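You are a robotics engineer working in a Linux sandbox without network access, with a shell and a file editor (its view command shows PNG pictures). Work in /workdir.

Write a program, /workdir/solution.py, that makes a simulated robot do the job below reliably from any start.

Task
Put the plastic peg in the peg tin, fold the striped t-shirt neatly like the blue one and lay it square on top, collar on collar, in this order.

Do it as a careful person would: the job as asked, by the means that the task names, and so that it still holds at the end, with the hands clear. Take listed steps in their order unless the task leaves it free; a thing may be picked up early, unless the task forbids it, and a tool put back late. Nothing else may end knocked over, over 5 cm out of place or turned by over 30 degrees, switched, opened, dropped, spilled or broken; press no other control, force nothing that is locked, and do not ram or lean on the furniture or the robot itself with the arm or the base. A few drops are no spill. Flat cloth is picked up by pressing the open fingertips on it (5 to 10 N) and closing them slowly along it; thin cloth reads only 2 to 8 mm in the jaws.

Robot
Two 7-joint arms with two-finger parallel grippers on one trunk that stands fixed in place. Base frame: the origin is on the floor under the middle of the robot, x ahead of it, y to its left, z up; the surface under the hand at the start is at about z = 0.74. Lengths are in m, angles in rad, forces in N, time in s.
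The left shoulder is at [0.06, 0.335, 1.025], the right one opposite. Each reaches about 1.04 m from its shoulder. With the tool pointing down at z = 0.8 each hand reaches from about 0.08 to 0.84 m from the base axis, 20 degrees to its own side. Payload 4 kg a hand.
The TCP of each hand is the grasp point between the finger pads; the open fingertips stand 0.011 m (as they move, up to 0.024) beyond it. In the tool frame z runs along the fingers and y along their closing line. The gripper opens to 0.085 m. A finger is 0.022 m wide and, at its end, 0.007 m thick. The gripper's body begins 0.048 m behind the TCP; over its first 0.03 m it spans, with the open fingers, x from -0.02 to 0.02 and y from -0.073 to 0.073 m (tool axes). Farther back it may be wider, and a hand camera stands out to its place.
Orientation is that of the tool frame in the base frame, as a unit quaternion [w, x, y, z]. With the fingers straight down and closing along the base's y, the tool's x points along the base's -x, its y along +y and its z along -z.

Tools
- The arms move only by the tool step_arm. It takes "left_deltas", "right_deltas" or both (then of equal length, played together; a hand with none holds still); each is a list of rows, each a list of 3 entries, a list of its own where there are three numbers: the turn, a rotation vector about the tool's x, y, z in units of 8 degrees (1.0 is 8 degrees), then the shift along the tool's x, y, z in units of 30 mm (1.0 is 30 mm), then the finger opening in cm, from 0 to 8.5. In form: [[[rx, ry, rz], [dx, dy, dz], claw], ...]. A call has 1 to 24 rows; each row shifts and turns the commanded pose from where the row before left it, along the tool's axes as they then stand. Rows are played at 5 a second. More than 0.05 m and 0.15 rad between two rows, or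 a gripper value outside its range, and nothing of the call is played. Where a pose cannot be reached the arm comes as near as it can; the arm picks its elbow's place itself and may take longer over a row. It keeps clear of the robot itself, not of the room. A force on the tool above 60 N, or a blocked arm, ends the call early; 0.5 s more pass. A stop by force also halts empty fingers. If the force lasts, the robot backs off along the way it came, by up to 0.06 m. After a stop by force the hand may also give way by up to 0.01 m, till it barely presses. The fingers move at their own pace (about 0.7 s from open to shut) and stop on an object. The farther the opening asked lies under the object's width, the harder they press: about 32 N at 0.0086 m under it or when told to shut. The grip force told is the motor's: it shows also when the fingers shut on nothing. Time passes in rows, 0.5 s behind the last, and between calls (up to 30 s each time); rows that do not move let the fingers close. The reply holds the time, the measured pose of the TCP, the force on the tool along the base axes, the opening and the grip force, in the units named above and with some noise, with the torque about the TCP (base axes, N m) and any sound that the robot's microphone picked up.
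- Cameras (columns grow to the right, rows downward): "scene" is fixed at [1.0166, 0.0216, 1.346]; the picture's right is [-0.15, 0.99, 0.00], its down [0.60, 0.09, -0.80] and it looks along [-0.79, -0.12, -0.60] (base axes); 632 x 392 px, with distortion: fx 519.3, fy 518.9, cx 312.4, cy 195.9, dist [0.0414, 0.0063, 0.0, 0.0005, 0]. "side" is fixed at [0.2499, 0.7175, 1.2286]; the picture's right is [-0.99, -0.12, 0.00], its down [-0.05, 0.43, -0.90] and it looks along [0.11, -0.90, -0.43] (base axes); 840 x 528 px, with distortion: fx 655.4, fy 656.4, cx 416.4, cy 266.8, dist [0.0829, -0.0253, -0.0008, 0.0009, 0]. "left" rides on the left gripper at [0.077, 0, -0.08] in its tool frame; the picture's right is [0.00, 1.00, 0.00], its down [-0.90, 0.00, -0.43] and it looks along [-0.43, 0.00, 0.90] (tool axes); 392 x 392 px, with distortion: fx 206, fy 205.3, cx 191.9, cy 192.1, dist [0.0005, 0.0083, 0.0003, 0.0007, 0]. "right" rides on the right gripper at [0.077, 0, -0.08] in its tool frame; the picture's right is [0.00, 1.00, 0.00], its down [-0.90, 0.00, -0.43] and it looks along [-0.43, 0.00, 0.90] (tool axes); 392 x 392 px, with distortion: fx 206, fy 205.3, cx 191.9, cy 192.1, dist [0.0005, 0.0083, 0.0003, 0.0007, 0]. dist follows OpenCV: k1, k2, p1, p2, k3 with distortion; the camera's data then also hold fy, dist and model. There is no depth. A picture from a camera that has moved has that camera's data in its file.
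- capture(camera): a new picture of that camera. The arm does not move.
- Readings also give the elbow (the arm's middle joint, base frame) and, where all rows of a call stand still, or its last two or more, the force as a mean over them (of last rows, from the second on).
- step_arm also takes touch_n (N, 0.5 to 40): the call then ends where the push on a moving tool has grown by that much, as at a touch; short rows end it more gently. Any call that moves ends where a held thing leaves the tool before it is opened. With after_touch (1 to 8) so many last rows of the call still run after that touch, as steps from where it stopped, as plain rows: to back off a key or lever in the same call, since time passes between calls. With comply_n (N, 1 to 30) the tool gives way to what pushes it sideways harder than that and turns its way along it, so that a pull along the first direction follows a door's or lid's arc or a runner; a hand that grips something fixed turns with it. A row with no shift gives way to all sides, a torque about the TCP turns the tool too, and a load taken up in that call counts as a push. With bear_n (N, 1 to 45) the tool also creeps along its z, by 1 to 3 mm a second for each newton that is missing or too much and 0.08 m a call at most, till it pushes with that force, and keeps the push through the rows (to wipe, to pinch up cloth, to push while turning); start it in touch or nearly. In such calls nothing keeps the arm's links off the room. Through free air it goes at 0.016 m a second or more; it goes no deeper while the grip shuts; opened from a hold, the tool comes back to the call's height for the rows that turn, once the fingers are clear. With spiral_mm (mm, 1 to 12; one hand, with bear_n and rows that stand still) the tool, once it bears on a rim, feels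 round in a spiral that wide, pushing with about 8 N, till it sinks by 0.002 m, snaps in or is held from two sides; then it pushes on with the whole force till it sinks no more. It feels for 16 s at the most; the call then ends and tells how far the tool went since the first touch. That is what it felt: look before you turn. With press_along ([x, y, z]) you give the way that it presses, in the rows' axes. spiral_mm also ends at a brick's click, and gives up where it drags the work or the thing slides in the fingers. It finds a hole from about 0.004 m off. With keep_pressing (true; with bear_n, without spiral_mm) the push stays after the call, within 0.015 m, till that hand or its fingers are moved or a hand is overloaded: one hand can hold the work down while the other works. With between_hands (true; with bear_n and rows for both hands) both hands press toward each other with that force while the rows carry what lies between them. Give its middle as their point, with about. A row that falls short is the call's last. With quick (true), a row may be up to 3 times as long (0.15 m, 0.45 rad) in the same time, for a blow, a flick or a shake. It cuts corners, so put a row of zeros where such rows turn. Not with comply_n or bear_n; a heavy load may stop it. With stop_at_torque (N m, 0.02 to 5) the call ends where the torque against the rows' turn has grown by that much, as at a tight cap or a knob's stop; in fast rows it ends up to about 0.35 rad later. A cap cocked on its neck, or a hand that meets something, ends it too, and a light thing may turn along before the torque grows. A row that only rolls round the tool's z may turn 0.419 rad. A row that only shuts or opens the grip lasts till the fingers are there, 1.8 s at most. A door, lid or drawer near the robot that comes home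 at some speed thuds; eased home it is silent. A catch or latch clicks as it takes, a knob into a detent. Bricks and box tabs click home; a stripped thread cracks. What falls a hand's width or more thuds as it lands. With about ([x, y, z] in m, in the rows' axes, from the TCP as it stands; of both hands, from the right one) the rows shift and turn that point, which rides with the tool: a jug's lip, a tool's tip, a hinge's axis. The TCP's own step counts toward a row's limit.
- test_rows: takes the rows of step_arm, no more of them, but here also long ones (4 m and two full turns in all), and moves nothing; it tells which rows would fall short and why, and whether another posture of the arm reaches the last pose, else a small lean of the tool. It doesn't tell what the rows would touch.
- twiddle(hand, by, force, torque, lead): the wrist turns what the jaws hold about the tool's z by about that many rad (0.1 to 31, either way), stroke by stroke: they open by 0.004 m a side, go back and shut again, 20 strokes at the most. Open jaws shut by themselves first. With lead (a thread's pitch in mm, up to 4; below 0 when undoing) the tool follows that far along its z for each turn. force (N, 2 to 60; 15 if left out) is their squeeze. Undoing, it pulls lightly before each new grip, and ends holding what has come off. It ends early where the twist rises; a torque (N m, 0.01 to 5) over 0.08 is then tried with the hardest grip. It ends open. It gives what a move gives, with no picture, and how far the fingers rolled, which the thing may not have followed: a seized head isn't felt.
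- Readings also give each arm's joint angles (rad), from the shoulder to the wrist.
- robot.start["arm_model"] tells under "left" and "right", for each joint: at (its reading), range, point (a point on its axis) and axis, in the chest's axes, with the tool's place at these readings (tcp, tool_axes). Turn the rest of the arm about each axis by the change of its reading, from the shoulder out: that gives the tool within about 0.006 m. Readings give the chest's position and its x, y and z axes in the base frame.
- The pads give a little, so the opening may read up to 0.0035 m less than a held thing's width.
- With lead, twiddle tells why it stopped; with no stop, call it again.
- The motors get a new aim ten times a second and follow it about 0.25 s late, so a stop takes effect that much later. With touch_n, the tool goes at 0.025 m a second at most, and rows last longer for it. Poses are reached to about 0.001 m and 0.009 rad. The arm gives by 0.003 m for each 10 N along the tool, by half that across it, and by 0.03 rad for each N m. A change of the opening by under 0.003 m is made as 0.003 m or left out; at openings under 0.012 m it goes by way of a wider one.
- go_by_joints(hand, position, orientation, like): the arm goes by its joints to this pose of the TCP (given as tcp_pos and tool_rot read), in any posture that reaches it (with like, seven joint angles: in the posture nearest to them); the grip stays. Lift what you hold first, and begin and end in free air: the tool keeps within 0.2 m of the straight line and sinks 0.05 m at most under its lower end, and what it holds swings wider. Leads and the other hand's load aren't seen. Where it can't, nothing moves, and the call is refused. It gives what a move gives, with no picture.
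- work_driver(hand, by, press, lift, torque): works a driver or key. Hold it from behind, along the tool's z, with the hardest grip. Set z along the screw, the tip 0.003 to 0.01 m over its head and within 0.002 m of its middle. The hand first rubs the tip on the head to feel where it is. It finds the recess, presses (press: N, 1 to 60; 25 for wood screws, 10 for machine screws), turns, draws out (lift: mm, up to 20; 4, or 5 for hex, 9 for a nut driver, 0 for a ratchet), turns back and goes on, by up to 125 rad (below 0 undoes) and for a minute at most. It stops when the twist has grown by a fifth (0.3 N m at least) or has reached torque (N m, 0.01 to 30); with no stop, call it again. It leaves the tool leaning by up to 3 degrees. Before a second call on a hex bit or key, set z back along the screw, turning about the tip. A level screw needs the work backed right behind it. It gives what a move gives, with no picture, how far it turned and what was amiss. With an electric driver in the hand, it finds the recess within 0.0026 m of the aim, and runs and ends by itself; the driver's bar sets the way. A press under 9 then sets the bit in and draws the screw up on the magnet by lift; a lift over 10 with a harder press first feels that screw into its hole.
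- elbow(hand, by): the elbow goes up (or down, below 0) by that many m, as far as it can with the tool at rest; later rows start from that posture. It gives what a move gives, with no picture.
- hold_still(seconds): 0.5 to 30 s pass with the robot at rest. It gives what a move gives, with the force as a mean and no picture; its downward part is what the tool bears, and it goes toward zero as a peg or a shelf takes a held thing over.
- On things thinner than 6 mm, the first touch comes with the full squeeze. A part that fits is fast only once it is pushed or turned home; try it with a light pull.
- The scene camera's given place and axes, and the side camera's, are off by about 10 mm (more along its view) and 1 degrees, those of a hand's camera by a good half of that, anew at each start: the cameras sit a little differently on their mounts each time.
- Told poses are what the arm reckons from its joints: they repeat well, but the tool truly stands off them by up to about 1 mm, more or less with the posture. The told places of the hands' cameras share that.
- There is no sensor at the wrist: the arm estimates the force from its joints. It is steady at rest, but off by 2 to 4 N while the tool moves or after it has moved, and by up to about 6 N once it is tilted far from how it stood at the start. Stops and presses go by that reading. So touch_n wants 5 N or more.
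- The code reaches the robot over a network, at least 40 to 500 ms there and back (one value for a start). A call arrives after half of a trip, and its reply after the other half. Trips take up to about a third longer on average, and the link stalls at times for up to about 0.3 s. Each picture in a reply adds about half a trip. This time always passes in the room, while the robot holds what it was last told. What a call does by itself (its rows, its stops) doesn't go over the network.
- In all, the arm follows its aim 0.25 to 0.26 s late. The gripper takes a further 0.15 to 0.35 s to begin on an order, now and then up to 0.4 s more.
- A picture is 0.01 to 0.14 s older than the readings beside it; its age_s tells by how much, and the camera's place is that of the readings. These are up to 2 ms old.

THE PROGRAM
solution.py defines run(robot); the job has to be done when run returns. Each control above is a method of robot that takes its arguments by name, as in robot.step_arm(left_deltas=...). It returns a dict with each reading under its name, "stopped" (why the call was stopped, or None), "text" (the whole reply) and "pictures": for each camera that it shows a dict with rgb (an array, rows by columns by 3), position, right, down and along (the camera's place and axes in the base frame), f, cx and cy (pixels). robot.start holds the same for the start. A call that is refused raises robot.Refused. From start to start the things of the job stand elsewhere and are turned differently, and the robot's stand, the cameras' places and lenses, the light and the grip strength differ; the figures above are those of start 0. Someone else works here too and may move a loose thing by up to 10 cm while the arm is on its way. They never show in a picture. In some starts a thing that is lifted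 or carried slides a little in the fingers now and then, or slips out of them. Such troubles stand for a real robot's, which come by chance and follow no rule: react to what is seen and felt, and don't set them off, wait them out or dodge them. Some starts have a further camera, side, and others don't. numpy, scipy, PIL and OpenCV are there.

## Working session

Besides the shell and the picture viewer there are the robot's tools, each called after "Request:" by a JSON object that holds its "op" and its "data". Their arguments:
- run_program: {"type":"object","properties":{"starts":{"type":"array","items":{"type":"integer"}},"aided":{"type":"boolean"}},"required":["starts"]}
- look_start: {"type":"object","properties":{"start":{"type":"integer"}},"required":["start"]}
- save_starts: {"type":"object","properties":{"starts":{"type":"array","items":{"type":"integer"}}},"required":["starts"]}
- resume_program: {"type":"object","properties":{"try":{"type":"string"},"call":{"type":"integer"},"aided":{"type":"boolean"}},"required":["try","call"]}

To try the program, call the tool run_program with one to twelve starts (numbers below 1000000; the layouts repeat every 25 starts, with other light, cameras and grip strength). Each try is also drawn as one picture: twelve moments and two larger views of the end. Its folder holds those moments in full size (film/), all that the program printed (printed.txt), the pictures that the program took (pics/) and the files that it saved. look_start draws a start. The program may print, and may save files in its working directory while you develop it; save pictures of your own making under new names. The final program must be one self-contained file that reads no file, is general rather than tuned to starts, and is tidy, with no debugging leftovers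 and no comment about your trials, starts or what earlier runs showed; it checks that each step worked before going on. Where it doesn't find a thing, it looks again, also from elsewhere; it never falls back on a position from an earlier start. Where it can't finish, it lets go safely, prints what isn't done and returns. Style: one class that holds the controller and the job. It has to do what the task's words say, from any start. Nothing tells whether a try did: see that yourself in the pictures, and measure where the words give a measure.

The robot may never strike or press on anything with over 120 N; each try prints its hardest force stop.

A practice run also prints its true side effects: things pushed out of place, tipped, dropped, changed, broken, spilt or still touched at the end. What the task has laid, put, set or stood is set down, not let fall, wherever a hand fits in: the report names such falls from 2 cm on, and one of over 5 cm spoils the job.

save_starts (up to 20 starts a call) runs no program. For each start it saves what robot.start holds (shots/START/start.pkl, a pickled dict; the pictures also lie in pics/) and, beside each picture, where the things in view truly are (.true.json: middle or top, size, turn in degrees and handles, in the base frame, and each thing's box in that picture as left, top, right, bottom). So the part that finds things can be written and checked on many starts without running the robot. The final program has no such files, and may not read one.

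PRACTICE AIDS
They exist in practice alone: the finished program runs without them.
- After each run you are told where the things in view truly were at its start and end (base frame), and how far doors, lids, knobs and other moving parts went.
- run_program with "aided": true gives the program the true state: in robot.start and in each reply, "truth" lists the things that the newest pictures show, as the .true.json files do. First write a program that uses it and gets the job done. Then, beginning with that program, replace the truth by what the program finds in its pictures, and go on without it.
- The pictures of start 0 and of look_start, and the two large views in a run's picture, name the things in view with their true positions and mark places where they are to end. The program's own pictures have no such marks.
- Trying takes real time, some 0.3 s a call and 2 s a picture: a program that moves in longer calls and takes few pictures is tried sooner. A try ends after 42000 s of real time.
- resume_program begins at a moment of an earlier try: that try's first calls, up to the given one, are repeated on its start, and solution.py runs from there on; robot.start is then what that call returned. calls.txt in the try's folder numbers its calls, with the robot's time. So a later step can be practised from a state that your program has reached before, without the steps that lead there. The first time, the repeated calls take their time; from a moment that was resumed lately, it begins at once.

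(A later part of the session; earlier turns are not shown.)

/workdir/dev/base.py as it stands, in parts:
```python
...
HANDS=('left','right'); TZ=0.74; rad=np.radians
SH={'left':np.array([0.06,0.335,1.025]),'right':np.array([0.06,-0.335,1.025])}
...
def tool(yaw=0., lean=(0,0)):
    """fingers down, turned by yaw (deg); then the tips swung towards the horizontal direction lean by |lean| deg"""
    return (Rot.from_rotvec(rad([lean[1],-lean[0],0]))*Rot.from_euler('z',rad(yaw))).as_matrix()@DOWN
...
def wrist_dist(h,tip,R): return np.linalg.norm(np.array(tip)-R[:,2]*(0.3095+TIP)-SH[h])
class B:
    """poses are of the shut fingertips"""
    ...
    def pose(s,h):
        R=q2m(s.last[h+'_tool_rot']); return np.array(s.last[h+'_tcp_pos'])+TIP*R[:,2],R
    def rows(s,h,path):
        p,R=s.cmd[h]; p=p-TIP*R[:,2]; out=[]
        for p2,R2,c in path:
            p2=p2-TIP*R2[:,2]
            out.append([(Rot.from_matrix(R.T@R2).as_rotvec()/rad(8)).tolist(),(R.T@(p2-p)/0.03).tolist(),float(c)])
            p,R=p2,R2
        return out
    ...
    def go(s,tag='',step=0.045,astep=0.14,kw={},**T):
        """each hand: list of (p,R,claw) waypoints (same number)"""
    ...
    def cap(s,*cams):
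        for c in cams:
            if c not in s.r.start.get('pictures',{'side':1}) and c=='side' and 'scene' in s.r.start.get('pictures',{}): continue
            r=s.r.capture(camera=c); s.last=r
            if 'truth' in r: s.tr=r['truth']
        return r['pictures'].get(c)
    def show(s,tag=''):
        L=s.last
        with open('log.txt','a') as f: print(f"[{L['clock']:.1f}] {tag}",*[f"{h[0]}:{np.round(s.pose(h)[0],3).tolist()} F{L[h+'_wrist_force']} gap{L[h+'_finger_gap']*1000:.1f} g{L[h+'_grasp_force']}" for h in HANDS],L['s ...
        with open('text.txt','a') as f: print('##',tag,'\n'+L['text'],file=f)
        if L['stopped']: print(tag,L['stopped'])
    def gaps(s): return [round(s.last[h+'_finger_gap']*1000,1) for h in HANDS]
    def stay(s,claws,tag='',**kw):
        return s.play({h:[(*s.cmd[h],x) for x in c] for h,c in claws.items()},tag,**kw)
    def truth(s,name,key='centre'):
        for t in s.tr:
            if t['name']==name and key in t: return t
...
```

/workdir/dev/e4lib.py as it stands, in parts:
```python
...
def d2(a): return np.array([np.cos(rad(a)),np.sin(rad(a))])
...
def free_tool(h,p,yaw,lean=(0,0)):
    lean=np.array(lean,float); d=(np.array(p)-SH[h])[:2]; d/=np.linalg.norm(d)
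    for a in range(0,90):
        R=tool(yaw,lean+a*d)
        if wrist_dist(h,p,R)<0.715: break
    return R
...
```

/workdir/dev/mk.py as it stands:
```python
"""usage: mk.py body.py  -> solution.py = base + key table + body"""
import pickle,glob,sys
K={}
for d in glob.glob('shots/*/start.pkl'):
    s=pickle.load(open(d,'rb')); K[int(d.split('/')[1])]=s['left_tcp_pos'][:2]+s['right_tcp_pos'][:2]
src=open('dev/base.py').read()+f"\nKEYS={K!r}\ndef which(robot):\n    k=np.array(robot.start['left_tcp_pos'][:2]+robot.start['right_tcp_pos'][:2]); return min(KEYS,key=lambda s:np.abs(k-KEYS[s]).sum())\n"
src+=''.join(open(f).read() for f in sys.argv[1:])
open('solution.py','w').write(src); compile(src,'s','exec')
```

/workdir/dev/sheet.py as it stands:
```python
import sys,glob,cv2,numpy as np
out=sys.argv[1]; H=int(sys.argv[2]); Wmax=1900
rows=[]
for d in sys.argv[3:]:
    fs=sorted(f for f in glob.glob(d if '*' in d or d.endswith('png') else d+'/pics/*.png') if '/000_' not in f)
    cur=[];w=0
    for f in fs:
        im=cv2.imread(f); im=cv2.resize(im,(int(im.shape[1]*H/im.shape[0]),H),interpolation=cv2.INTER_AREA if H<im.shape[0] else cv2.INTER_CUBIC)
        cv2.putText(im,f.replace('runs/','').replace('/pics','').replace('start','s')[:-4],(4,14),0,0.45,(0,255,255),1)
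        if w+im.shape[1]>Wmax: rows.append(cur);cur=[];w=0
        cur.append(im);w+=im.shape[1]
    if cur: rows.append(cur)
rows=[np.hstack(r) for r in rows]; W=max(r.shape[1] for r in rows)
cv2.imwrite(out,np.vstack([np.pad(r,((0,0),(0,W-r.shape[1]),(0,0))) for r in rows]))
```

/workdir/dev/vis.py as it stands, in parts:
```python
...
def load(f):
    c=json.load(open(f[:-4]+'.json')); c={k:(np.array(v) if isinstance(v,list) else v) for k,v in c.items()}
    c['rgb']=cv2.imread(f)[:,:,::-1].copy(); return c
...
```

View /tmp/a.png

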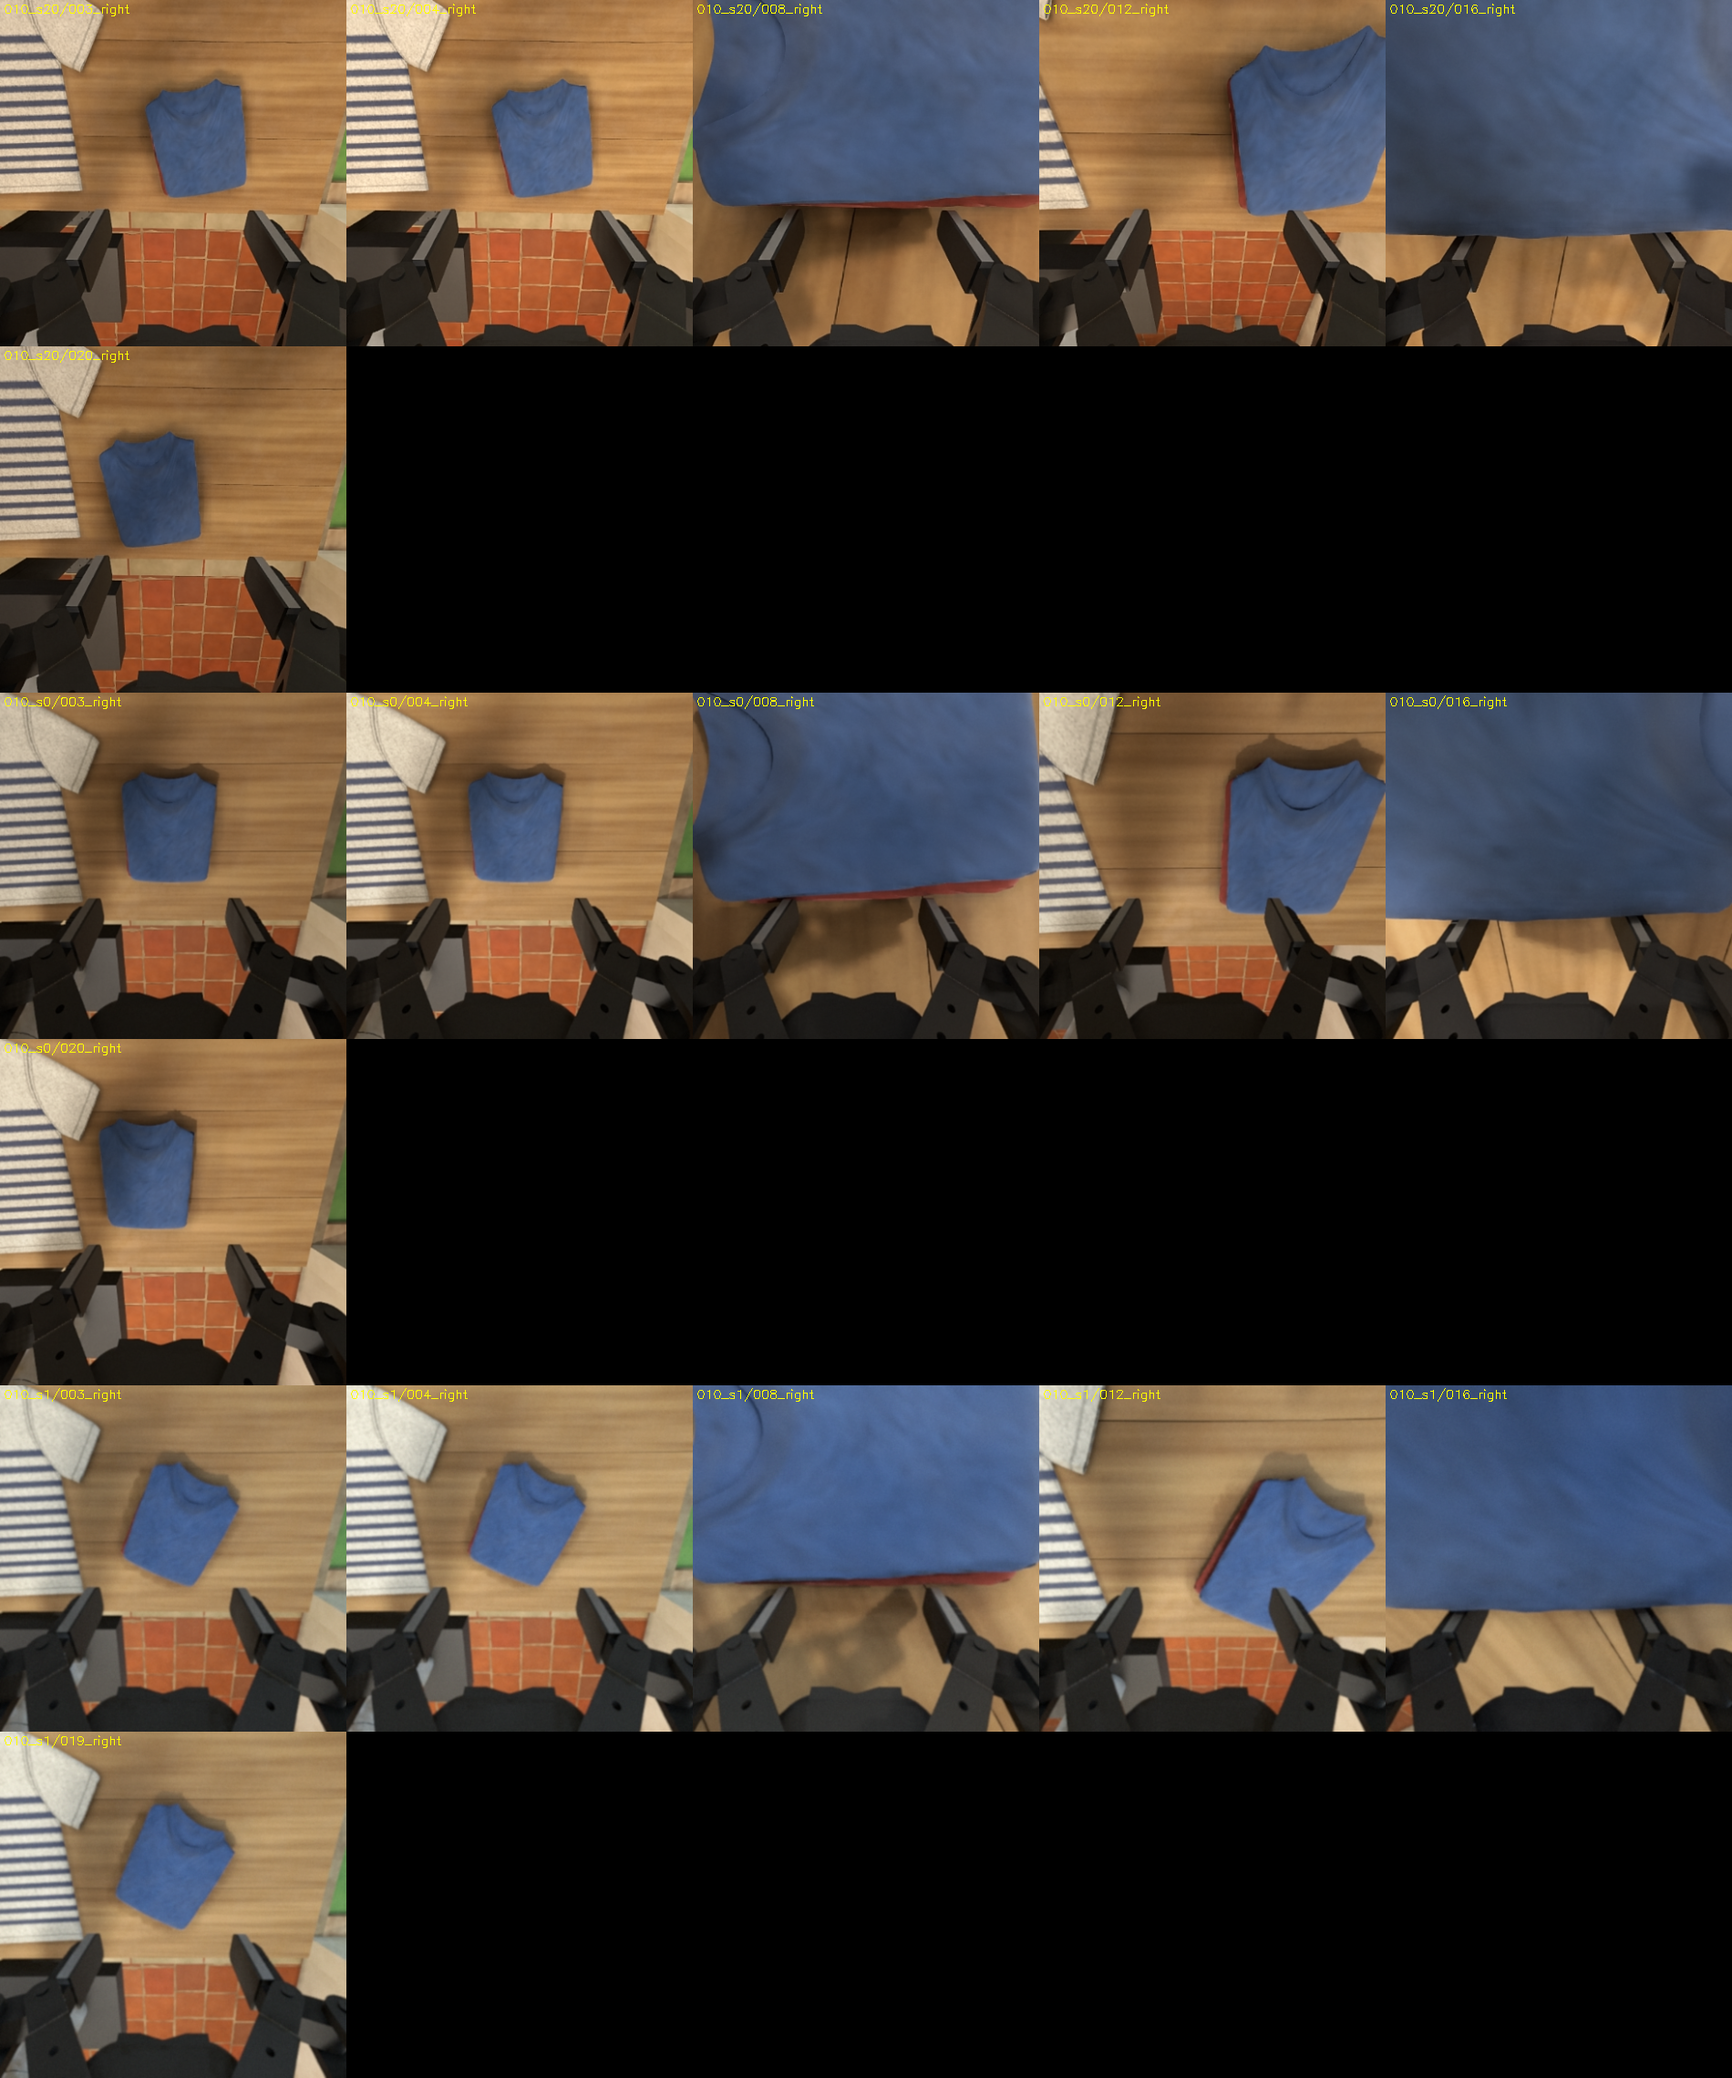

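```bash
cd /workdir; cat > dev/e7.py <<'E'
import json
CAM=np.array([0.077,0,-0.104]); AIM=np.array([-np.sin(rad(14)),0,np.cos(rad(14))])
def view(h,t,dist,yaw):
    t=np.array([t[0],t[1],TZ]); d=(t-SH[h])[:2]; d/=np.linalg.norm(d)
    for a in range(60):
        R=tool(yaw,14*d2(yaw-180)+a*d); p=t-R@AIM*dist-R@CAM
        if wrist_dist(h,p,R)<0.69: break
    return (p,R,8.5)
def shot(b,h,tag):
    b.cap(h)
    with open('truth.jsonl','a') as f: print(json.dumps([tag,b.tr]),file=f)
def run(robot):
    b=B(robot); rows={}
    for h in HANDS:
        m=robot.start['arm_model'][h]; sg=np.sign(np.dot(m['axis'][6],np.array(m['tool_axes'])[2]))
        q=robot.start[h+'_joint angles'][6]
        rows[h+'_deltas']=[[[0,0,float(-q*sg/8/rad(8))],[0,0,0],8.5]]*8
    b.last=robot.step_arm(**rows); b.cmd={h:b.pose(h) for h in HANDS}; b.show('roll')
    b.go('look',left=view('left',(0.50,0.16),0.42,180),right=view('right',(0.52,-0.56),0.40,180))
    shot(b,'left','over'); shot(b,'right','pile')
    print([(t['centre'][:2],t['yaw']) for t in b.tr if 'blue' in t['name']]); b.cap('left')
    peg=b.truth('plastic peg'); tin=b.truth('peg tin'); h='left'
    def near(y,ref,per=180): return ref+(y-ref+per/2)%per-per/2
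    def upright(p,yaw):
        R=free_tool(h,p,yaw)
        for a in range(30):
            if wrist_dist(h,p,R)>0.27: break
            d=(np.array(p)-SH[h])[:2]; R=tool(yaw,-a*d/np.linalg.norm(d))
        return R
    p=np.array([*peg['centre'][:2],TZ+0.004]); arm=np.degrees(np.arctan2(*(p-SH[h])[1::-1]))
    yaw=near(peg['yaw'],180+arm); R=upright(p,yaw)
    b.go('over',left=(p+[0,0,0.09],R,8.5)); shot(b,h,'peg')
    b.go('down',step=0.03,left=[(p+[0,0,0.05],R,4),(p+[0,0,0.02],R,4),(p,R,4)])
    b.stay({h:[1.0,1.0]},'shut'); print('gap',b.gaps()[0],b.last['left_grasp_force'])
    q=np.array([*tin['centre'][:2],TZ+0.0095]); arm=np.degrees(np.arctan2(*(q-SH[h])[1::-1]))
    y2=near(tin['yaw']+90,yaw); y2=y2 if abs(y2-180-arm)<140 else near(y2,180+arm); R2=upright(q,y2)
    b.go('carry',step=0.035,left=[(p+[0,0,0.05],),(q+[0,0,0.048],R2)]); shot(b,h,'tin')
    b.go('lower',step=0.02,left=(q,)); print('gap',b.gaps()[0],b.last['left_wrist_force'])
    b.stay({h:[3.2,3.2]},'open')
    b.go('up',left=[(q+[0,0,0.07],),view(h,q,0.25,180)]); shot(b,h,'in')
    c=b.truth('striped t-shirt')['centre']
    b.go('look',left=((0.40,0.40,1.0),tool(180)),right=view('right',(0.55,-0.16),0.46,180)); shot(b,'right','s0')
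    for yaw in(270,90):
        b.go('look',right=[view('right',c,0.44,180),view('right',c,0.44,yaw)] if yaw==90 else view('right',c,0.44,yaw)); shot(b,'right',f's{yaw}')
    b.go('look',right=view('right',c,0.42,180)); shot(b,'right','s180')
E
python dev/mk.py dev/e4lib.py dev/e7.py; python - <<'E'
import pickle,numpy as np
s=pickle.load(open('/workdir/shots/0/start.pkl','rb')); print(s['arm_model']['left']['tool_axes'], s.keys())
import json,glob
for t in json.load(open(glob.glob('/workdir/shots/0/pics/*scene.true.json')[0])): print(t)
E
```

```text
[[-1.0, 0.0001, -0.0005], [0.0001, 1.0, -0.0001], [0.0005, -0.0001, -1.0]] dict_keys(['stopped', 'text', 'clock', 'left_tcp_pos', 'left_tool_rot', 'left_wrist_force', 'left_ft_torque', 'left_finger_gap', 'left_grasp_force', 'left_joint angles', 'left_elbow', 'right_tcp_pos', 'right_tool_rot', 'right_wrist_force', 'right_ft_torque', 'right_finger_gap', 'right_grasp_force', 'right_joint angles', 'right_elbow', 'chest position', 'chest axes', 'pictures', 'arm_model'])
time_s
things
```

Request:
{"op": "run_program", "data": {"starts": [2,3,6,14], "aided": true}}

```text
start 2: the program ran to its end; ended at 35 s after 23 calls; force stops 0; side effects: none; picture: runs/011_start2/film.png
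truly, at the start (base frame, m): plastic peg middle [0.407, 0.334, 0.748], turned 123.0 degrees; peg tin top [0.407, 0.188, 0.744], turned -78.0 degrees; striped t-shirt middle [0.457, -0.129, 0.742], its own corners (two of the hem, then the upper outer ends) [[0.217, 0.025, 0.742], [0.235, -0.307, 0.742], [0.585, -0.375, 0.743], [0.559, 0.129, 0.743]], the middle of its top edge [0.66, -0.118, 0.742], 100% lying open; peg tin middle [0.407, 0.188, 0.76], turned -78.0 degrees
truly, at the end (base frame, m): plastic peg middle [0.407, 0.188, 0.752], turned -168.0 degrees; peg tin top [0.407, 0.188, 0.744], turned -78.0 degrees; striped t-shirt middle [0.457, -0.129, 0.742], its own corners (two of the hem, then the upper outer ends) [[0.217, 0.025, 0.742], [0.235, -0.307, 0.742], [0.585, -0.375, 0.743], [0.559, 0.129, 0.743]], the middle of its top edge [0.66, -0.118, 0.742], 100% lying open; peg tin middle [0.407, 0.188, 0.76], turned -78.0 degrees
[([0.514, -0.568], -92.0)]
gap 14.8 23.9
gap 14.8 [-0.6, 0.4, 1.0]

start 3: the program ran to its end; ended at 36 s after 23 calls; force stops 0; side effects: none; picture: runs/011_start3/film.png
truly, at the start (base frame, m): plastic peg middle [0.36, 0.327, 0.748], turned -156.0 degrees; peg tin top [0.517, 0.3, 0.744], turned -85.0 degrees; striped t-shirt middle [0.493, -0.065, 0.742], its own corners (two of the hem, then the upper outer ends) [[0.253, 0.089, 0.742], [0.271, -0.243, 0.742], [0.621, -0.311, 0.743], [0.595, 0.193, 0.743]], the middle of its top edge [0.696, -0.054, 0.742], 100% lying open; peg tin middle [0.517, 0.3, 0.76], turned -85.0 degrees; washing basket middle [0.82, 0.36, 0.81], turned -90.0 degrees
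truly, at the end (base frame, m): plastic peg middle [0.517, 0.3, 0.752], turned -175.0 degrees; peg tin top [0.517, 0.3, 0.744], turned -85.0 degrees; striped t-shirt middle [0.493, -0.065, 0.742], its own corners (two of the hem, then the upper outer ends) [[0.253, 0.089, 0.742], [0.271, -0.243, 0.742], [0.621, -0.311, 0.743], [0.595, 0.193, 0.743]], the middle of its top edge [0.696, -0.054, 0.742], 100% lying open; peg tin middle [0.517, 0.3, 0.76], turned -85.0 degrees
[([0.371, -0.491], -88.0)]
gap 15.0 15.4
gap 15.0 [0.9, 0.9, 0.6]

start 6: the program ran to its end; ended at 38 s after 23 calls; force stops 0; side effects: none; picture: runs/011_start6/film.png
truly, at the start (base frame, m): plastic peg middle [0.452, 0.055, 0.748], turned 14.0 degrees; peg tin top [0.596, 0.07, 0.744], turned -91.0 degrees; striped t-shirt middle [0.62, -0.213, 0.742], its own corners (two of the hem, then the upper outer ends) [[0.381, -0.058, 0.742], [0.397, -0.39, 0.742], [0.747, -0.459, 0.743], [0.722, 0.044, 0.742]], the middle of its top edge [0.823, -0.203, 0.742], 100% lying open; peg tin middle [0.596, 0.07, 0.76], turned -91.0 degrees
truly, at the end (base frame, m): plastic peg middle [0.595, 0.07, 0.752], turned -2.0 degrees; peg tin top [0.596, 0.07, 0.744], turned -91.0 degrees; striped t-shirt middle [0.62, -0.213, 0.742], its own corners (two of the hem, then the upper outer ends) [[0.381, -0.058, 0.742], [0.397, -0.39, 0.742], [0.747, -0.459, 0.743], [0.722, 0.044, 0.742]], the middle of its top edge [0.823, -0.203, 0.742], 100% lying open; peg tin middle [0.596, 0.07, 0.76], turned -91.0 degrees
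[([0.655, -0.625], -104.0)]
gap 14.8 20.2
gap 14.8 [0.4, -0.5, 0.3]

start 14: the program ran to its end; ended at 40 s after 23 calls; force stops 0; side effects: none; picture: runs/011_start14/film.png
truly, at the start (base frame, m): plastic peg middle [0.29, 0.195, 0.748], turned 13.0 degrees; peg tin top [0.443, 0.296, 0.744], turned -112.0 degrees; striped t-shirt middle [0.493, -0.065, 0.742], its own corners (two of the hem, then the upper outer ends) [[0.253, 0.089, 0.742], [0.271, -0.243, 0.742], [0.621, -0.311, 0.743], [0.595, 0.193, 0.743]], the middle of its top edge [0.696, -0.054, 0.742], 100% lying open; peg tin middle [0.443, 0.296, 0.76], turned -112.0 degrees; washing basket middle [0.82, 0.36, 0.81], turned -90.0 degrees
truly, at the end (base frame, m): plastic peg middle [0.443, 0.296, 0.752], turned -22.0 degrees; peg tin top [0.443, 0.296, 0.744], turned -112.0 degrees; striped t-shirt middle [0.493, -0.065, 0.742], its own corners (two of the hem, then the upper outer ends) [[0.253, 0.089, 0.742], [0.271, -0.243, 0.742], [0.621, -0.311, 0.743], [0.595, 0.193, 0.743]], the middle of its top edge [0.696, -0.054, 0.742], 100% lying open; peg tin middle [0.443, 0.296, 0.76], turned -112.0 degrees
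[([0.433, -0.494], -117.0)]
gap 14.8 19.9
gap 14.8 [0.3, -1.4, -1.2]
```

```bash
cd /workdir; python dev/sheet.py /tmp/a.png 210 runs/011_start2 runs/011_start3 runs/011_start6 runs/011_start14; ls runs/011_start2/pics | head -50 | tr '\n' ' '
```

```text
000_left.json 000_left.png 000_right.json 000_right.png 000_scene.json 000_scene.png 000_side.json 000_side.png 004_left.json 004_left.png 005_right.json 005_right.png 006_left.json 006_left.png 008_left.json 008_left.png 013_left.json 013_left.png 018_left.json 018_left.png 020_right.json 020_right.png 023_right.json 023_right.png 026_right.json 026_right.png 028_right.json 028_right.png 
```

View /tmp/a.png

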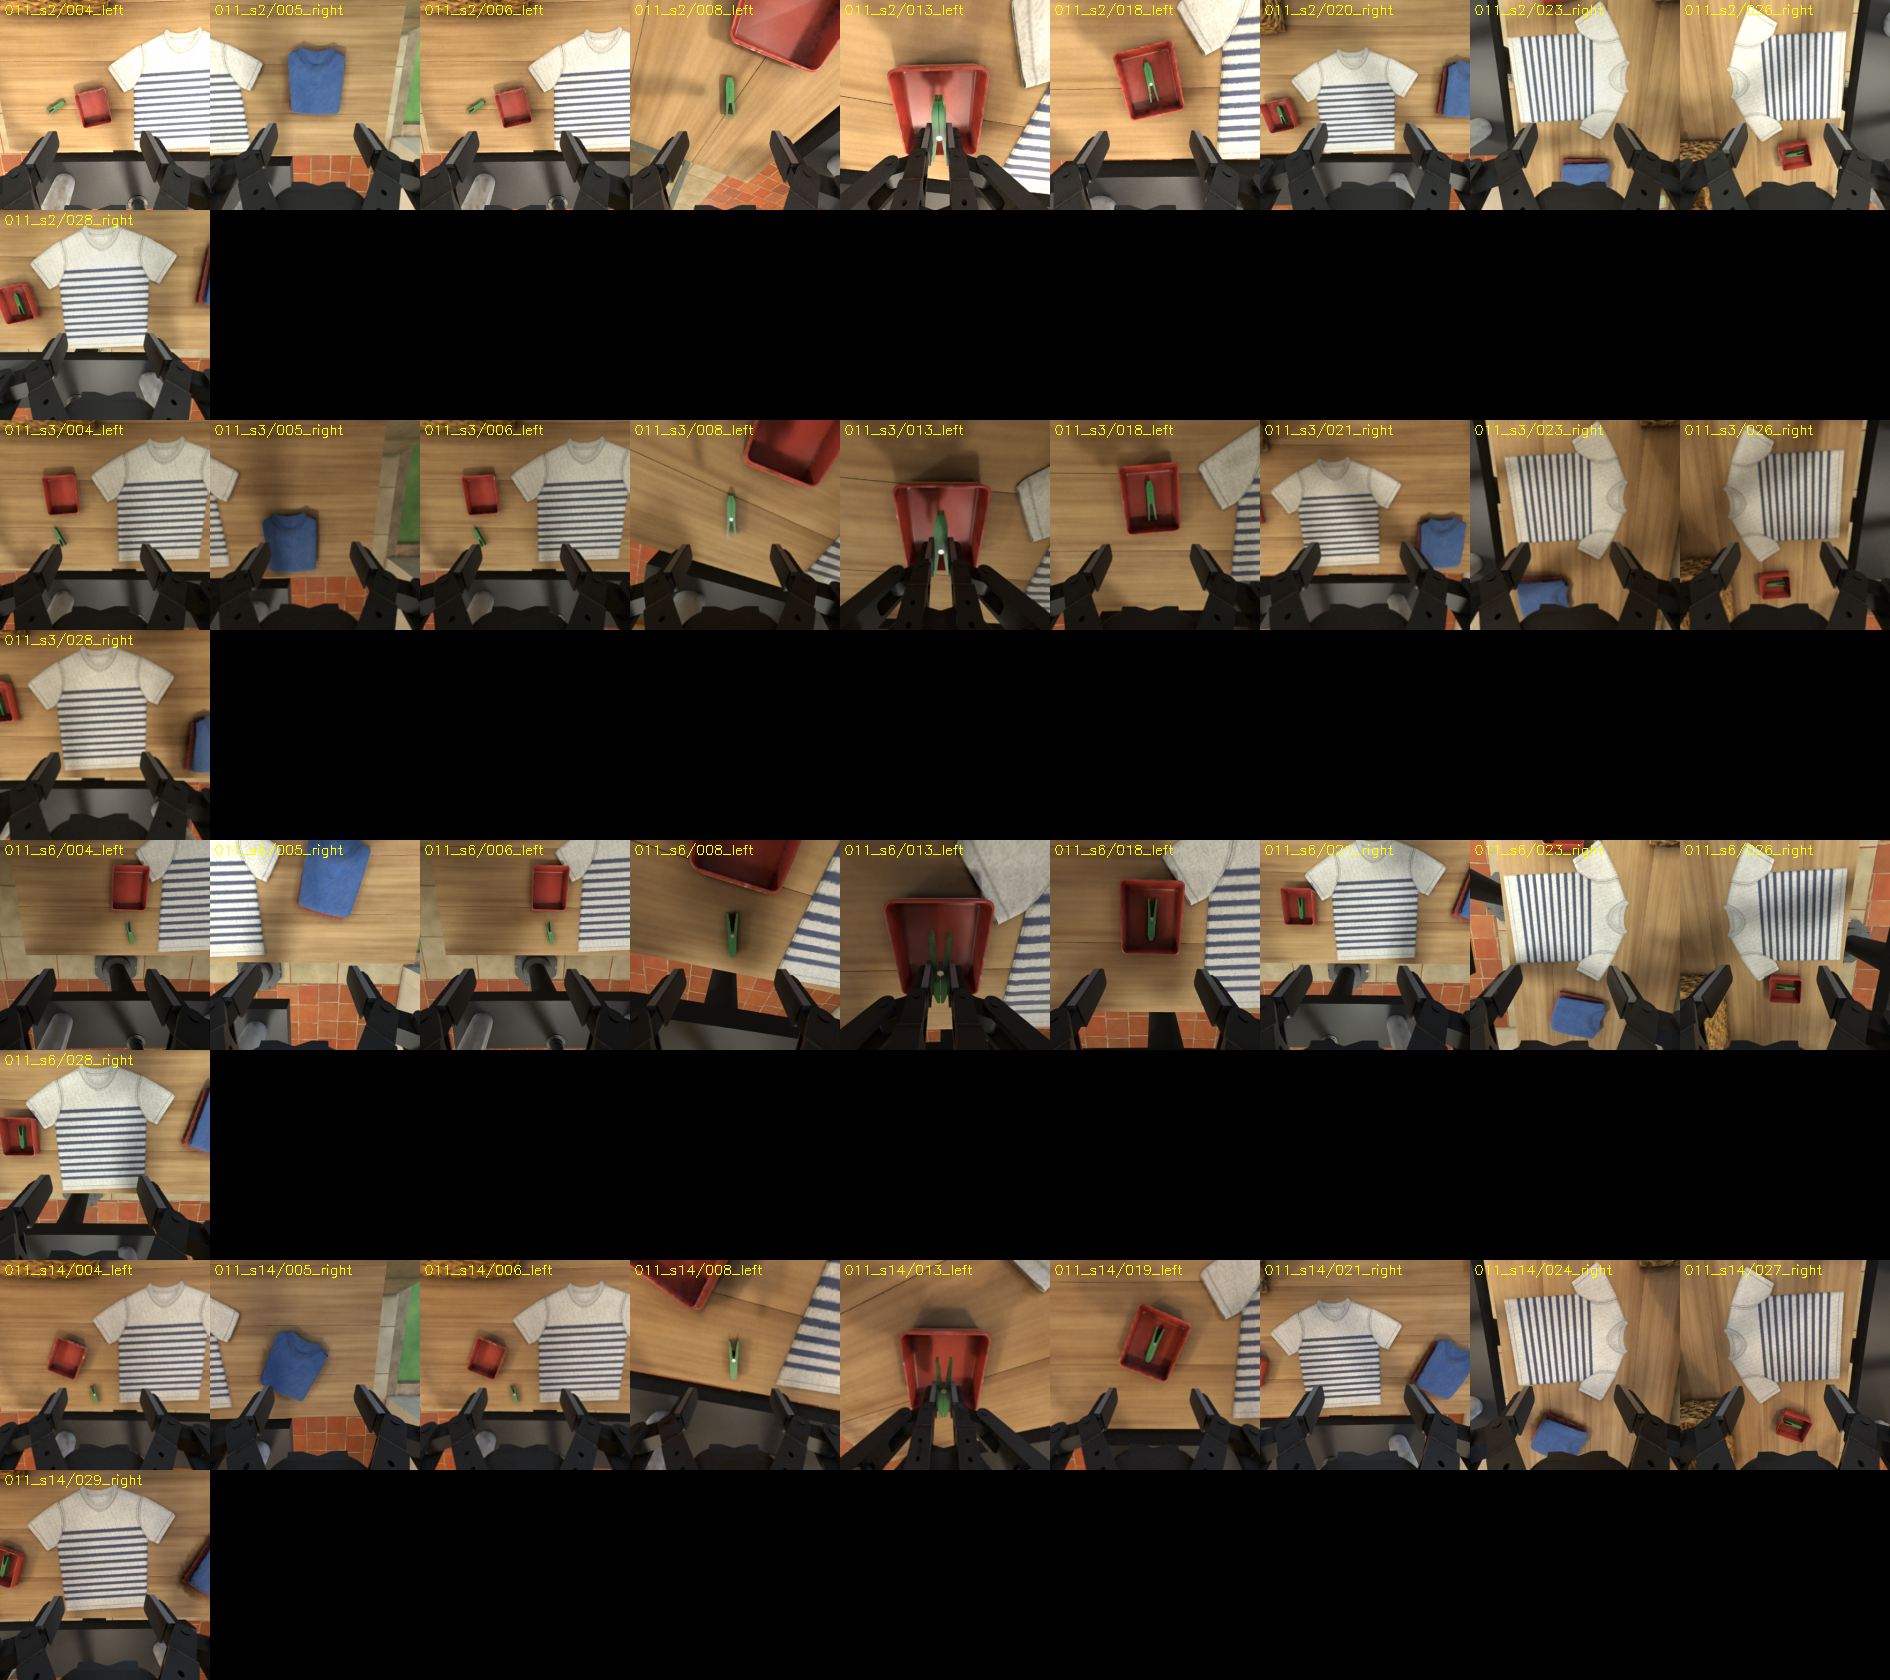

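```bash
cd /workdir
sed -i "s/c,0.42,180/c,0.46,180/; s/    b.go('look',right=\[view('right',c,0.44,180)/    b.go('look',right=[view('right',c,0.44,180)/" dev/e7.py; python dev/mk.py dev/e4lib.py dev/e7.py
```

```text
(no output)
```

Request:
{"op": "run_program", "data": {"starts": [50,51,54,55,57,58,59,60,61,62,63], "aided": true}}

```text
start 50: the program ran to its end; ended at 41 s after 23 calls; force stops 0; side effects: none; picture: runs/012_start50/film.png
truly, at the start (base frame, m): plastic peg middle [0.339, -0.018, 0.748], turned 144.0 degrees; peg tin top [0.466, 0.167, 0.744], turned -101.0 degrees; striped t-shirt middle [0.493, -0.215, 0.742], its own corners (two of the hem, then the upper outer ends) [[0.253, -0.061, 0.742], [0.27, -0.393, 0.742], [0.621, -0.461, 0.743], [0.595, 0.043, 0.743]], the middle of its top edge [0.696, -0.204, 0.742], 100% lying open; peg tin middle [0.466, 0.167, 0.76], turned -101.0 degrees; washing basket middle [0.82, 0.21, 0.81], turned -90.0 degrees; folded blue t-shirt middle [0.443, -0.603, 0.771], turned -91.0 degrees; folded red t-shirt middle [0.442, -0.602, 0.75], turned -94.0 degrees
truly, at the end (base frame, m): plastic peg middle [0.463, 0.168, 0.752], turned 169.0 degrees; peg tin top [0.466, 0.167, 0.744], turned -101.0 degrees; striped t-shirt middle [0.493, -0.215, 0.742], its own corners (two of the hem, then the upper outer ends) [[0.253, -0.061, 0.742], [0.27, -0.393, 0.742], [0.621, -0.461, 0.743], [0.595, 0.043, 0.743]], the middle of its top edge [0.696, -0.204, 0.742], 100% lying open; peg tin middle [0.466, 0.167, 0.76], turned -101.0 degrees
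[([0.443, -0.603], -91.0)]
gap 14.8 22.0
gap 14.4 [-0.7, 0.4, 0.7]

start 51: the program ran to its end; ended at 38 s after 23 calls; force stops 0; side effects: none; picture: runs/012_start51/film.png
truly, at the start (base frame, m): plastic peg middle [0.267, 0.069, 0.748], turned 43.0 degrees; peg tin top [0.414, 0.136, 0.744], turned -97.0 degrees; striped t-shirt middle [0.493, -0.215, 0.742], its own corners (two of the hem, then the upper outer ends) [[0.253, -0.061, 0.742], [0.27, -0.393, 0.742], [0.621, -0.461, 0.743], [0.595, 0.043, 0.743]], the middle of its top edge [0.696, -0.204, 0.742], 100% lying open; peg tin middle [0.414, 0.136, 0.76], turned -97.0 degrees; folded blue t-shirt middle [0.43, -0.62, 0.771], turned -115.0 degrees; folded red t-shirt middle [0.428, -0.611, 0.75], turned -118.0 degrees
truly, at the end (base frame, m): plastic peg middle [0.414, 0.136, 0.752], turned 173.0 degrees; peg tin top [0.414, 0.136, 0.744], turned -97.0 degrees; striped t-shirt middle [0.493, -0.215, 0.742], its own corners (two of the hem, then the upper outer ends) [[0.253, -0.061, 0.742], [0.27, -0.393, 0.742], [0.621, -0.461, 0.743], [0.595, 0.043, 0.743]], the middle of its top edge [0.696, -0.204, 0.742], 100% lying open; peg tin middle [0.414, 0.136, 0.76], turned -97.0 degrees
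[([0.43, -0.62], -115.0)]
gap 14.8 18.1
gap 14.8 [1.4, -1.2, -0.5]

start 54: the program ran to its end; ended at 35 s after 23 calls; force stops 0; side effects: none; picture: runs/012_start54/film.png
truly, at the start (base frame, m): plastic peg middle [0.387, 0.102, 0.748], turned 35.0 degrees; peg tin top [0.569, 0.235, 0.744], turned -106.0 degrees; striped t-shirt middle [0.593, -0.115, 0.742], its own corners (two of the hem, then the upper outer ends) [[0.353, 0.039, 0.742], [0.37, -0.293, 0.742], [0.721, -0.361, 0.743], [0.695, 0.143, 0.743]], the middle of its top edge [0.796, -0.104, 0.742], 100% lying open; peg tin middle [0.569, 0.235, 0.76], turned -106.0 degrees; folded blue t-shirt middle [0.586, -0.499, 0.771], turned -84.0 degrees; folded red t-shirt middle [0.586, -0.492, 0.75], turned -86.0 degrees
truly, at the end (base frame, m): plastic peg middle [0.569, 0.235, 0.752], turned -16.0 degrees; peg tin top [0.569, 0.235, 0.744], turned -106.0 degrees; striped t-shirt middle [0.593, -0.115, 0.742], its own corners (two of the hem, then the upper outer ends) [[0.353, 0.039, 0.742], [0.37, -0.293, 0.742], [0.721, -0.361, 0.743], [0.695, 0.143, 0.743]], the middle of its top edge [0.796, -0.104, 0.742], 100% lying open; peg tin middle [0.569, 0.235, 0.76], turned -106.0 degrees
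[([0.586, -0.499], -84.0)]
gap 14.9 17.6
gap 14.9 [-1.3, 1.0, -1.1]

start 55: the program ran to its end; ended at 36 s after 23 calls; force stops 0; side effects: none; picture: runs/012_start55/film.png
truly, at the start (base frame, m): plastic peg middle [0.316, 0.157, 0.748], turned 45.0 degrees; peg tin top [0.476, 0.141, 0.744], turned -76.0 degrees; striped t-shirt middle [0.468, -0.21, 0.742], its own corners (two of the hem, then the upper outer ends) [[0.228, -0.056, 0.742], [0.246, -0.389, 0.742], [0.596, -0.456, 0.743], [0.569, 0.048, 0.743]], the middle of its top edge [0.671, -0.199, 0.742], 100% lying open; peg tin middle [0.476, 0.141, 0.76], turned -76.0 degrees
truly, at the end (base frame, m): plastic peg middle [0.472, 0.141, 0.752], turned 14.0 degrees; peg tin top [0.476, 0.141, 0.744], turned -76.0 degrees; striped t-shirt middle [0.468, -0.21, 0.742], its own corners (two of the hem, then the upper outer ends) [[0.228, -0.056, 0.742], [0.246, -0.389, 0.742], [0.596, -0.456, 0.743], [0.569, 0.048, 0.743]], the middle of its top edge [0.671, -0.199, 0.742], 100% lying open; peg tin middle [0.476, 0.141, 0.76], turned -76.0 degrees
[([0.503, -0.653], -80.0)]
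gap 14.8 17.1
gap 15.1 [-2.0, 0.3, 12.7]

start 57: the program ran to its end; ended at 37 s after 23 calls; force stops 0; side effects: none; picture: runs/012_start57/film.png
truly, at the start (base frame, m): plastic peg middle [0.336, 0.26, 0.748], turned -121.0 degrees; peg tin top [0.522, 0.252, 0.744], turned -102.0 degrees; striped t-shirt middle [0.543, -0.115, 0.742], its own corners (two of the hem, then the upper outer ends) [[0.303, 0.039, 0.742], [0.32, -0.293, 0.742], [0.671, -0.361, 0.743], [0.645, 0.143, 0.743]], the middle of its top edge [0.746, -0.104, 0.742], 100% lying open; peg tin middle [0.522, 0.252, 0.76], turned -102.0 degrees; folded blue t-shirt middle [0.518, -0.493, 0.771], turned -78.0 degrees
truly, at the end (base frame, m): plastic peg middle [0.523, 0.252, 0.752], turned 168.0 degrees; peg tin top [0.522, 0.252, 0.744], turned -102.0 degrees; striped t-shirt middle [0.543, -0.115, 0.742], its own corners (two of the hem, then the upper outer ends) [[0.303, 0.039, 0.742], [0.32, -0.293, 0.742], [0.671, -0.361, 0.743], [0.645, 0.143, 0.743]], the middle of its top edge [0.746, -0.104, 0.742], 100% lying open; peg tin middle [0.522, 0.252, 0.76], turned -102.0 degrees
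[([0.518, -0.493], -78.0)]
gap 14.8 20.4
gap 14.8 [2.0, -1.6, 0.8]

start 58: the program ran to its end; ended at 39 s after 23 calls; force stops 0; side effects: none; picture: runs/012_start58/film.png
truly, at the start (base frame, m): plastic peg middle [0.423, 0.097, 0.748], turned 16.0 degrees; peg tin top [0.567, 0.168, 0.744], turned -96.0 degrees; striped t-shirt middle [0.593, -0.165, 0.742], its own corners (two of the hem, then the upper outer ends) [[0.353, -0.011, 0.742], [0.371, -0.343, 0.742], [0.721, -0.411, 0.743], [0.695, 0.093, 0.743]], the middle of its top edge [0.796, -0.154, 0.742], 100% lying open; peg tin middle [0.567, 0.168, 0.76], turned -96.0 degrees; washing basket middle [0.92, 0.26, 0.81], turned -90.0 degrees
truly, at the end (base frame, m): plastic peg middle [0.568, 0.168, 0.752], turned -6.0 degrees; peg tin top [0.567, 0.168, 0.744], turned -96.0 degrees; striped t-shirt middle [0.593, -0.165, 0.742], its own corners (two of the hem, then the upper outer ends) [[0.353, -0.011, 0.742], [0.371, -0.343, 0.742], [0.721, -0.411, 0.743], [0.695, 0.093, 0.743]], the middle of its top edge [0.796, -0.154, 0.742], 100% lying open; peg tin middle [0.567, 0.168, 0.76], turned -96.0 degrees
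[([0.585, -0.628], -104.0)]
gap 14.7 16.4
gap 14.7 [0.0, 0.6, 0.7]

start 59: the program ran to its end; ended at 34 s after 23 calls; force stops 0; side effects: none; picture: runs/012_start59/film.png
truly, at the start (base frame, m): plastic peg middle [0.357, 0.154, 0.748], turned 25.0 degrees; peg tin top [0.535, 0.153, 0.744], turned -79.0 degrees; striped t-shirt middle [0.543, -0.215, 0.742], its own corners (two of the hem, then the upper outer ends) [[0.303, -0.061, 0.742], [0.32, -0.393, 0.742], [0.671, -0.461, 0.743], [0.645, 0.043, 0.743]], the middle of its top edge [0.746, -0.204, 0.742], 100% lying open; peg tin middle [0.535, 0.153, 0.76], turned -79.0 degrees; washing basket middle [0.87, 0.21, 0.81], turned -90.0 degrees
truly, at the end (base frame, m): plastic peg middle [0.536, 0.153, 0.752], turned 11.0 degrees; peg tin top [0.535, 0.153, 0.744], turned -79.0 degrees; striped t-shirt middle [0.543, -0.215, 0.742], its own corners (two of the hem, then the upper outer ends) [[0.303, -0.061, 0.742], [0.32, -0.393, 0.742], [0.671, -0.461, 0.743], [0.645, 0.043, 0.743]], the middle of its top edge [0.746, -0.204, 0.742], 100% lying open; peg tin middle [0.535, 0.153, 0.76], turned -79.0 degrees
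[([0.517, -0.63], -75.0)]
gap 14.7 25.1
gap 14.7 [-0.4, 0.1, -0.5]

start 60: the program ran to its end; ended at 38 s after 23 calls; force stops 0; side effects: none; picture: runs/012_start60/film.png
truly, at the start (base frame, m): plastic peg middle [0.373, 0.129, 0.748], turned 32.0 degrees; peg tin top [0.584, 0.172, 0.744], turned -112.0 degrees; striped t-shirt middle [0.576, -0.229, 0.742], its own corners (two of the hem, then the upper outer ends) [[0.335, -0.076, 0.742], [0.355, -0.409, 0.742], [0.705, -0.474, 0.743], [0.676, 0.03, 0.743]], the middle of its top edge [0.779, -0.217, 0.742], 100% lying open; peg tin middle [0.584, 0.172, 0.76], turned -112.0 degrees
truly, at the end (base frame, m): plastic peg middle [0.583, 0.172, 0.752], turned -22.0 degrees; peg tin top [0.59, 0.173, 0.744], turned -111.0 degrees; striped t-shirt middle [0.576, -0.229, 0.742], its own corners (two of the hem, then the upper outer ends) [[0.335, -0.076, 0.742], [0.355, -0.409, 0.742], [0.705, -0.474, 0.743], [0.676, 0.03, 0.743]], the middle of its top edge [0.779, -0.217, 0.742], 100% lying open; peg tin middle [0.59, 0.173, 0.76], turned -111.0 degrees
[([0.505, -0.659], -116.0)]
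gap 14.9 21.1
gap 14.9 [-2.3, 0.5, 10.0]

start 61: the program ran to its end; ended at 39 s after 23 calls; force stops 0; side effects: none; picture: runs/012_start61/film.png
truly, at the start (base frame, m): plastic peg middle [0.329, 0.226, 0.748], turned -62.0 degrees; peg tin top [0.5, 0.19, 0.744], turned -90.0 degrees; striped t-shirt middle [0.531, -0.131, 0.742], its own corners (two of the hem, then the upper outer ends) [[0.291, 0.023, 0.742], [0.309, -0.309, 0.742], [0.659, -0.376, 0.743], [0.632, 0.127, 0.743]], the middle of its top edge [0.734, -0.12, 0.742], 100% lying open; peg tin middle [0.5, 0.19, 0.76], turned -90.0 degrees; folded blue t-shirt middle [0.508, -0.494, 0.771], turned -88.0 degrees
truly, at the end (base frame, m): plastic peg middle [0.298, 0.289, 0.748], turned -62.0 degrees; peg tin top [0.5, 0.19, 0.744], turned -90.0 degrees; striped t-shirt middle [0.531, -0.131, 0.742], its own corners (two of the hem, then the upper outer ends) [[0.291, 0.023, 0.742], [0.309, -0.309, 0.742], [0.659, -0.376, 0.743], [0.632, 0.127, 0.743]], the middle of its top edge [0.734, -0.12, 0.742], 100% lying open; peg tin middle [0.5, 0.19, 0.76], turned -90.0 degrees
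[([0.508, -0.494], -88.0)]
gap 9.7 0.1
gap 9.7 [-0.8, 2.0, 1.3]

start 62: the program ran to its end; ended at 41 s after 23 calls; force stops 0; side effects: none; picture: runs/012_start62/film.png
truly, at the start (base frame, m): plastic peg middle [0.434, 0.123, 0.748], turned 91.0 degrees; peg tin top [0.554, 0.166, 0.744], turned -87.0 degrees; striped t-shirt middle [0.528, -0.185, 0.742], its own corners (two of the hem, then the upper outer ends) [[0.287, -0.032, 0.742], [0.307, -0.365, 0.742], [0.657, -0.43, 0.743], [0.628, 0.074, 0.743]], the middle of its top edge [0.731, -0.173, 0.742], 100% lying open; peg tin middle [0.554, 0.166, 0.76], turned -87.0 degrees
truly, at the end (base frame, m): plastic peg middle [0.554, 0.166, 0.752], turned -177.0 degrees; peg tin top [0.554, 0.166, 0.744], turned -87.0 degrees; striped t-shirt middle [0.528, -0.185, 0.742], its own corners (two of the hem, then the upper outer ends) [[0.287, -0.032, 0.742], [0.307, -0.365, 0.742], [0.657, -0.43, 0.743], [0.628, 0.074, 0.743]], the middle of its top edge [0.731, -0.173, 0.742], 100% lying open; peg tin middle [0.554, 0.166, 0.76], turned -87.0 degrees
[([0.555, -0.592], -105.0)]
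gap 14.8 17.9
gap 14.8 [-0.8, 1.3, -0.7]

start 63: the program ran to its end; ended at 36 s after 23 calls; force stops 0; side effects: none; picture: runs/012_start63/film.png
truly, at the start (base frame, m): plastic peg middle [0.466, 0.13, 0.748], turned -103.0 degrees; peg tin top [0.579, 0.231, 0.744], turned -94.0 degrees; striped t-shirt middle [0.643, -0.115, 0.742], its own corners (two of the hem, then the upper outer ends) [[0.403, 0.039, 0.742], [0.42, -0.293, 0.742], [0.771, -0.361, 0.743], [0.745, 0.143, 0.743]], the middle of its top edge [0.846, -0.104, 0.742], 100% lying open; peg tin middle [0.579, 0.231, 0.76], turned -94.0 degrees
truly, at the end (base frame, m): plastic peg middle [0.578, 0.231, 0.752], turned -4.0 degrees; peg tin top [0.579, 0.231, 0.744], turned -94.0 degrees; striped t-shirt middle [0.643, -0.115, 0.742], its own corners (two of the hem, then the upper outer ends) [[0.403, 0.039, 0.742], [0.42, -0.293, 0.742], [0.771, -0.361, 0.743], [0.745, 0.143, 0.743]], the middle of its top edge [0.846, -0.104, 0.742], 100% lying open; peg tin middle [0.579, 0.231, 0.76], turned -94.0 degrees
[([0.613, -0.545], -104.0)]
gap 14.7 16.2
gap 14.7 [1.5, -0.3, 0.1]
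```

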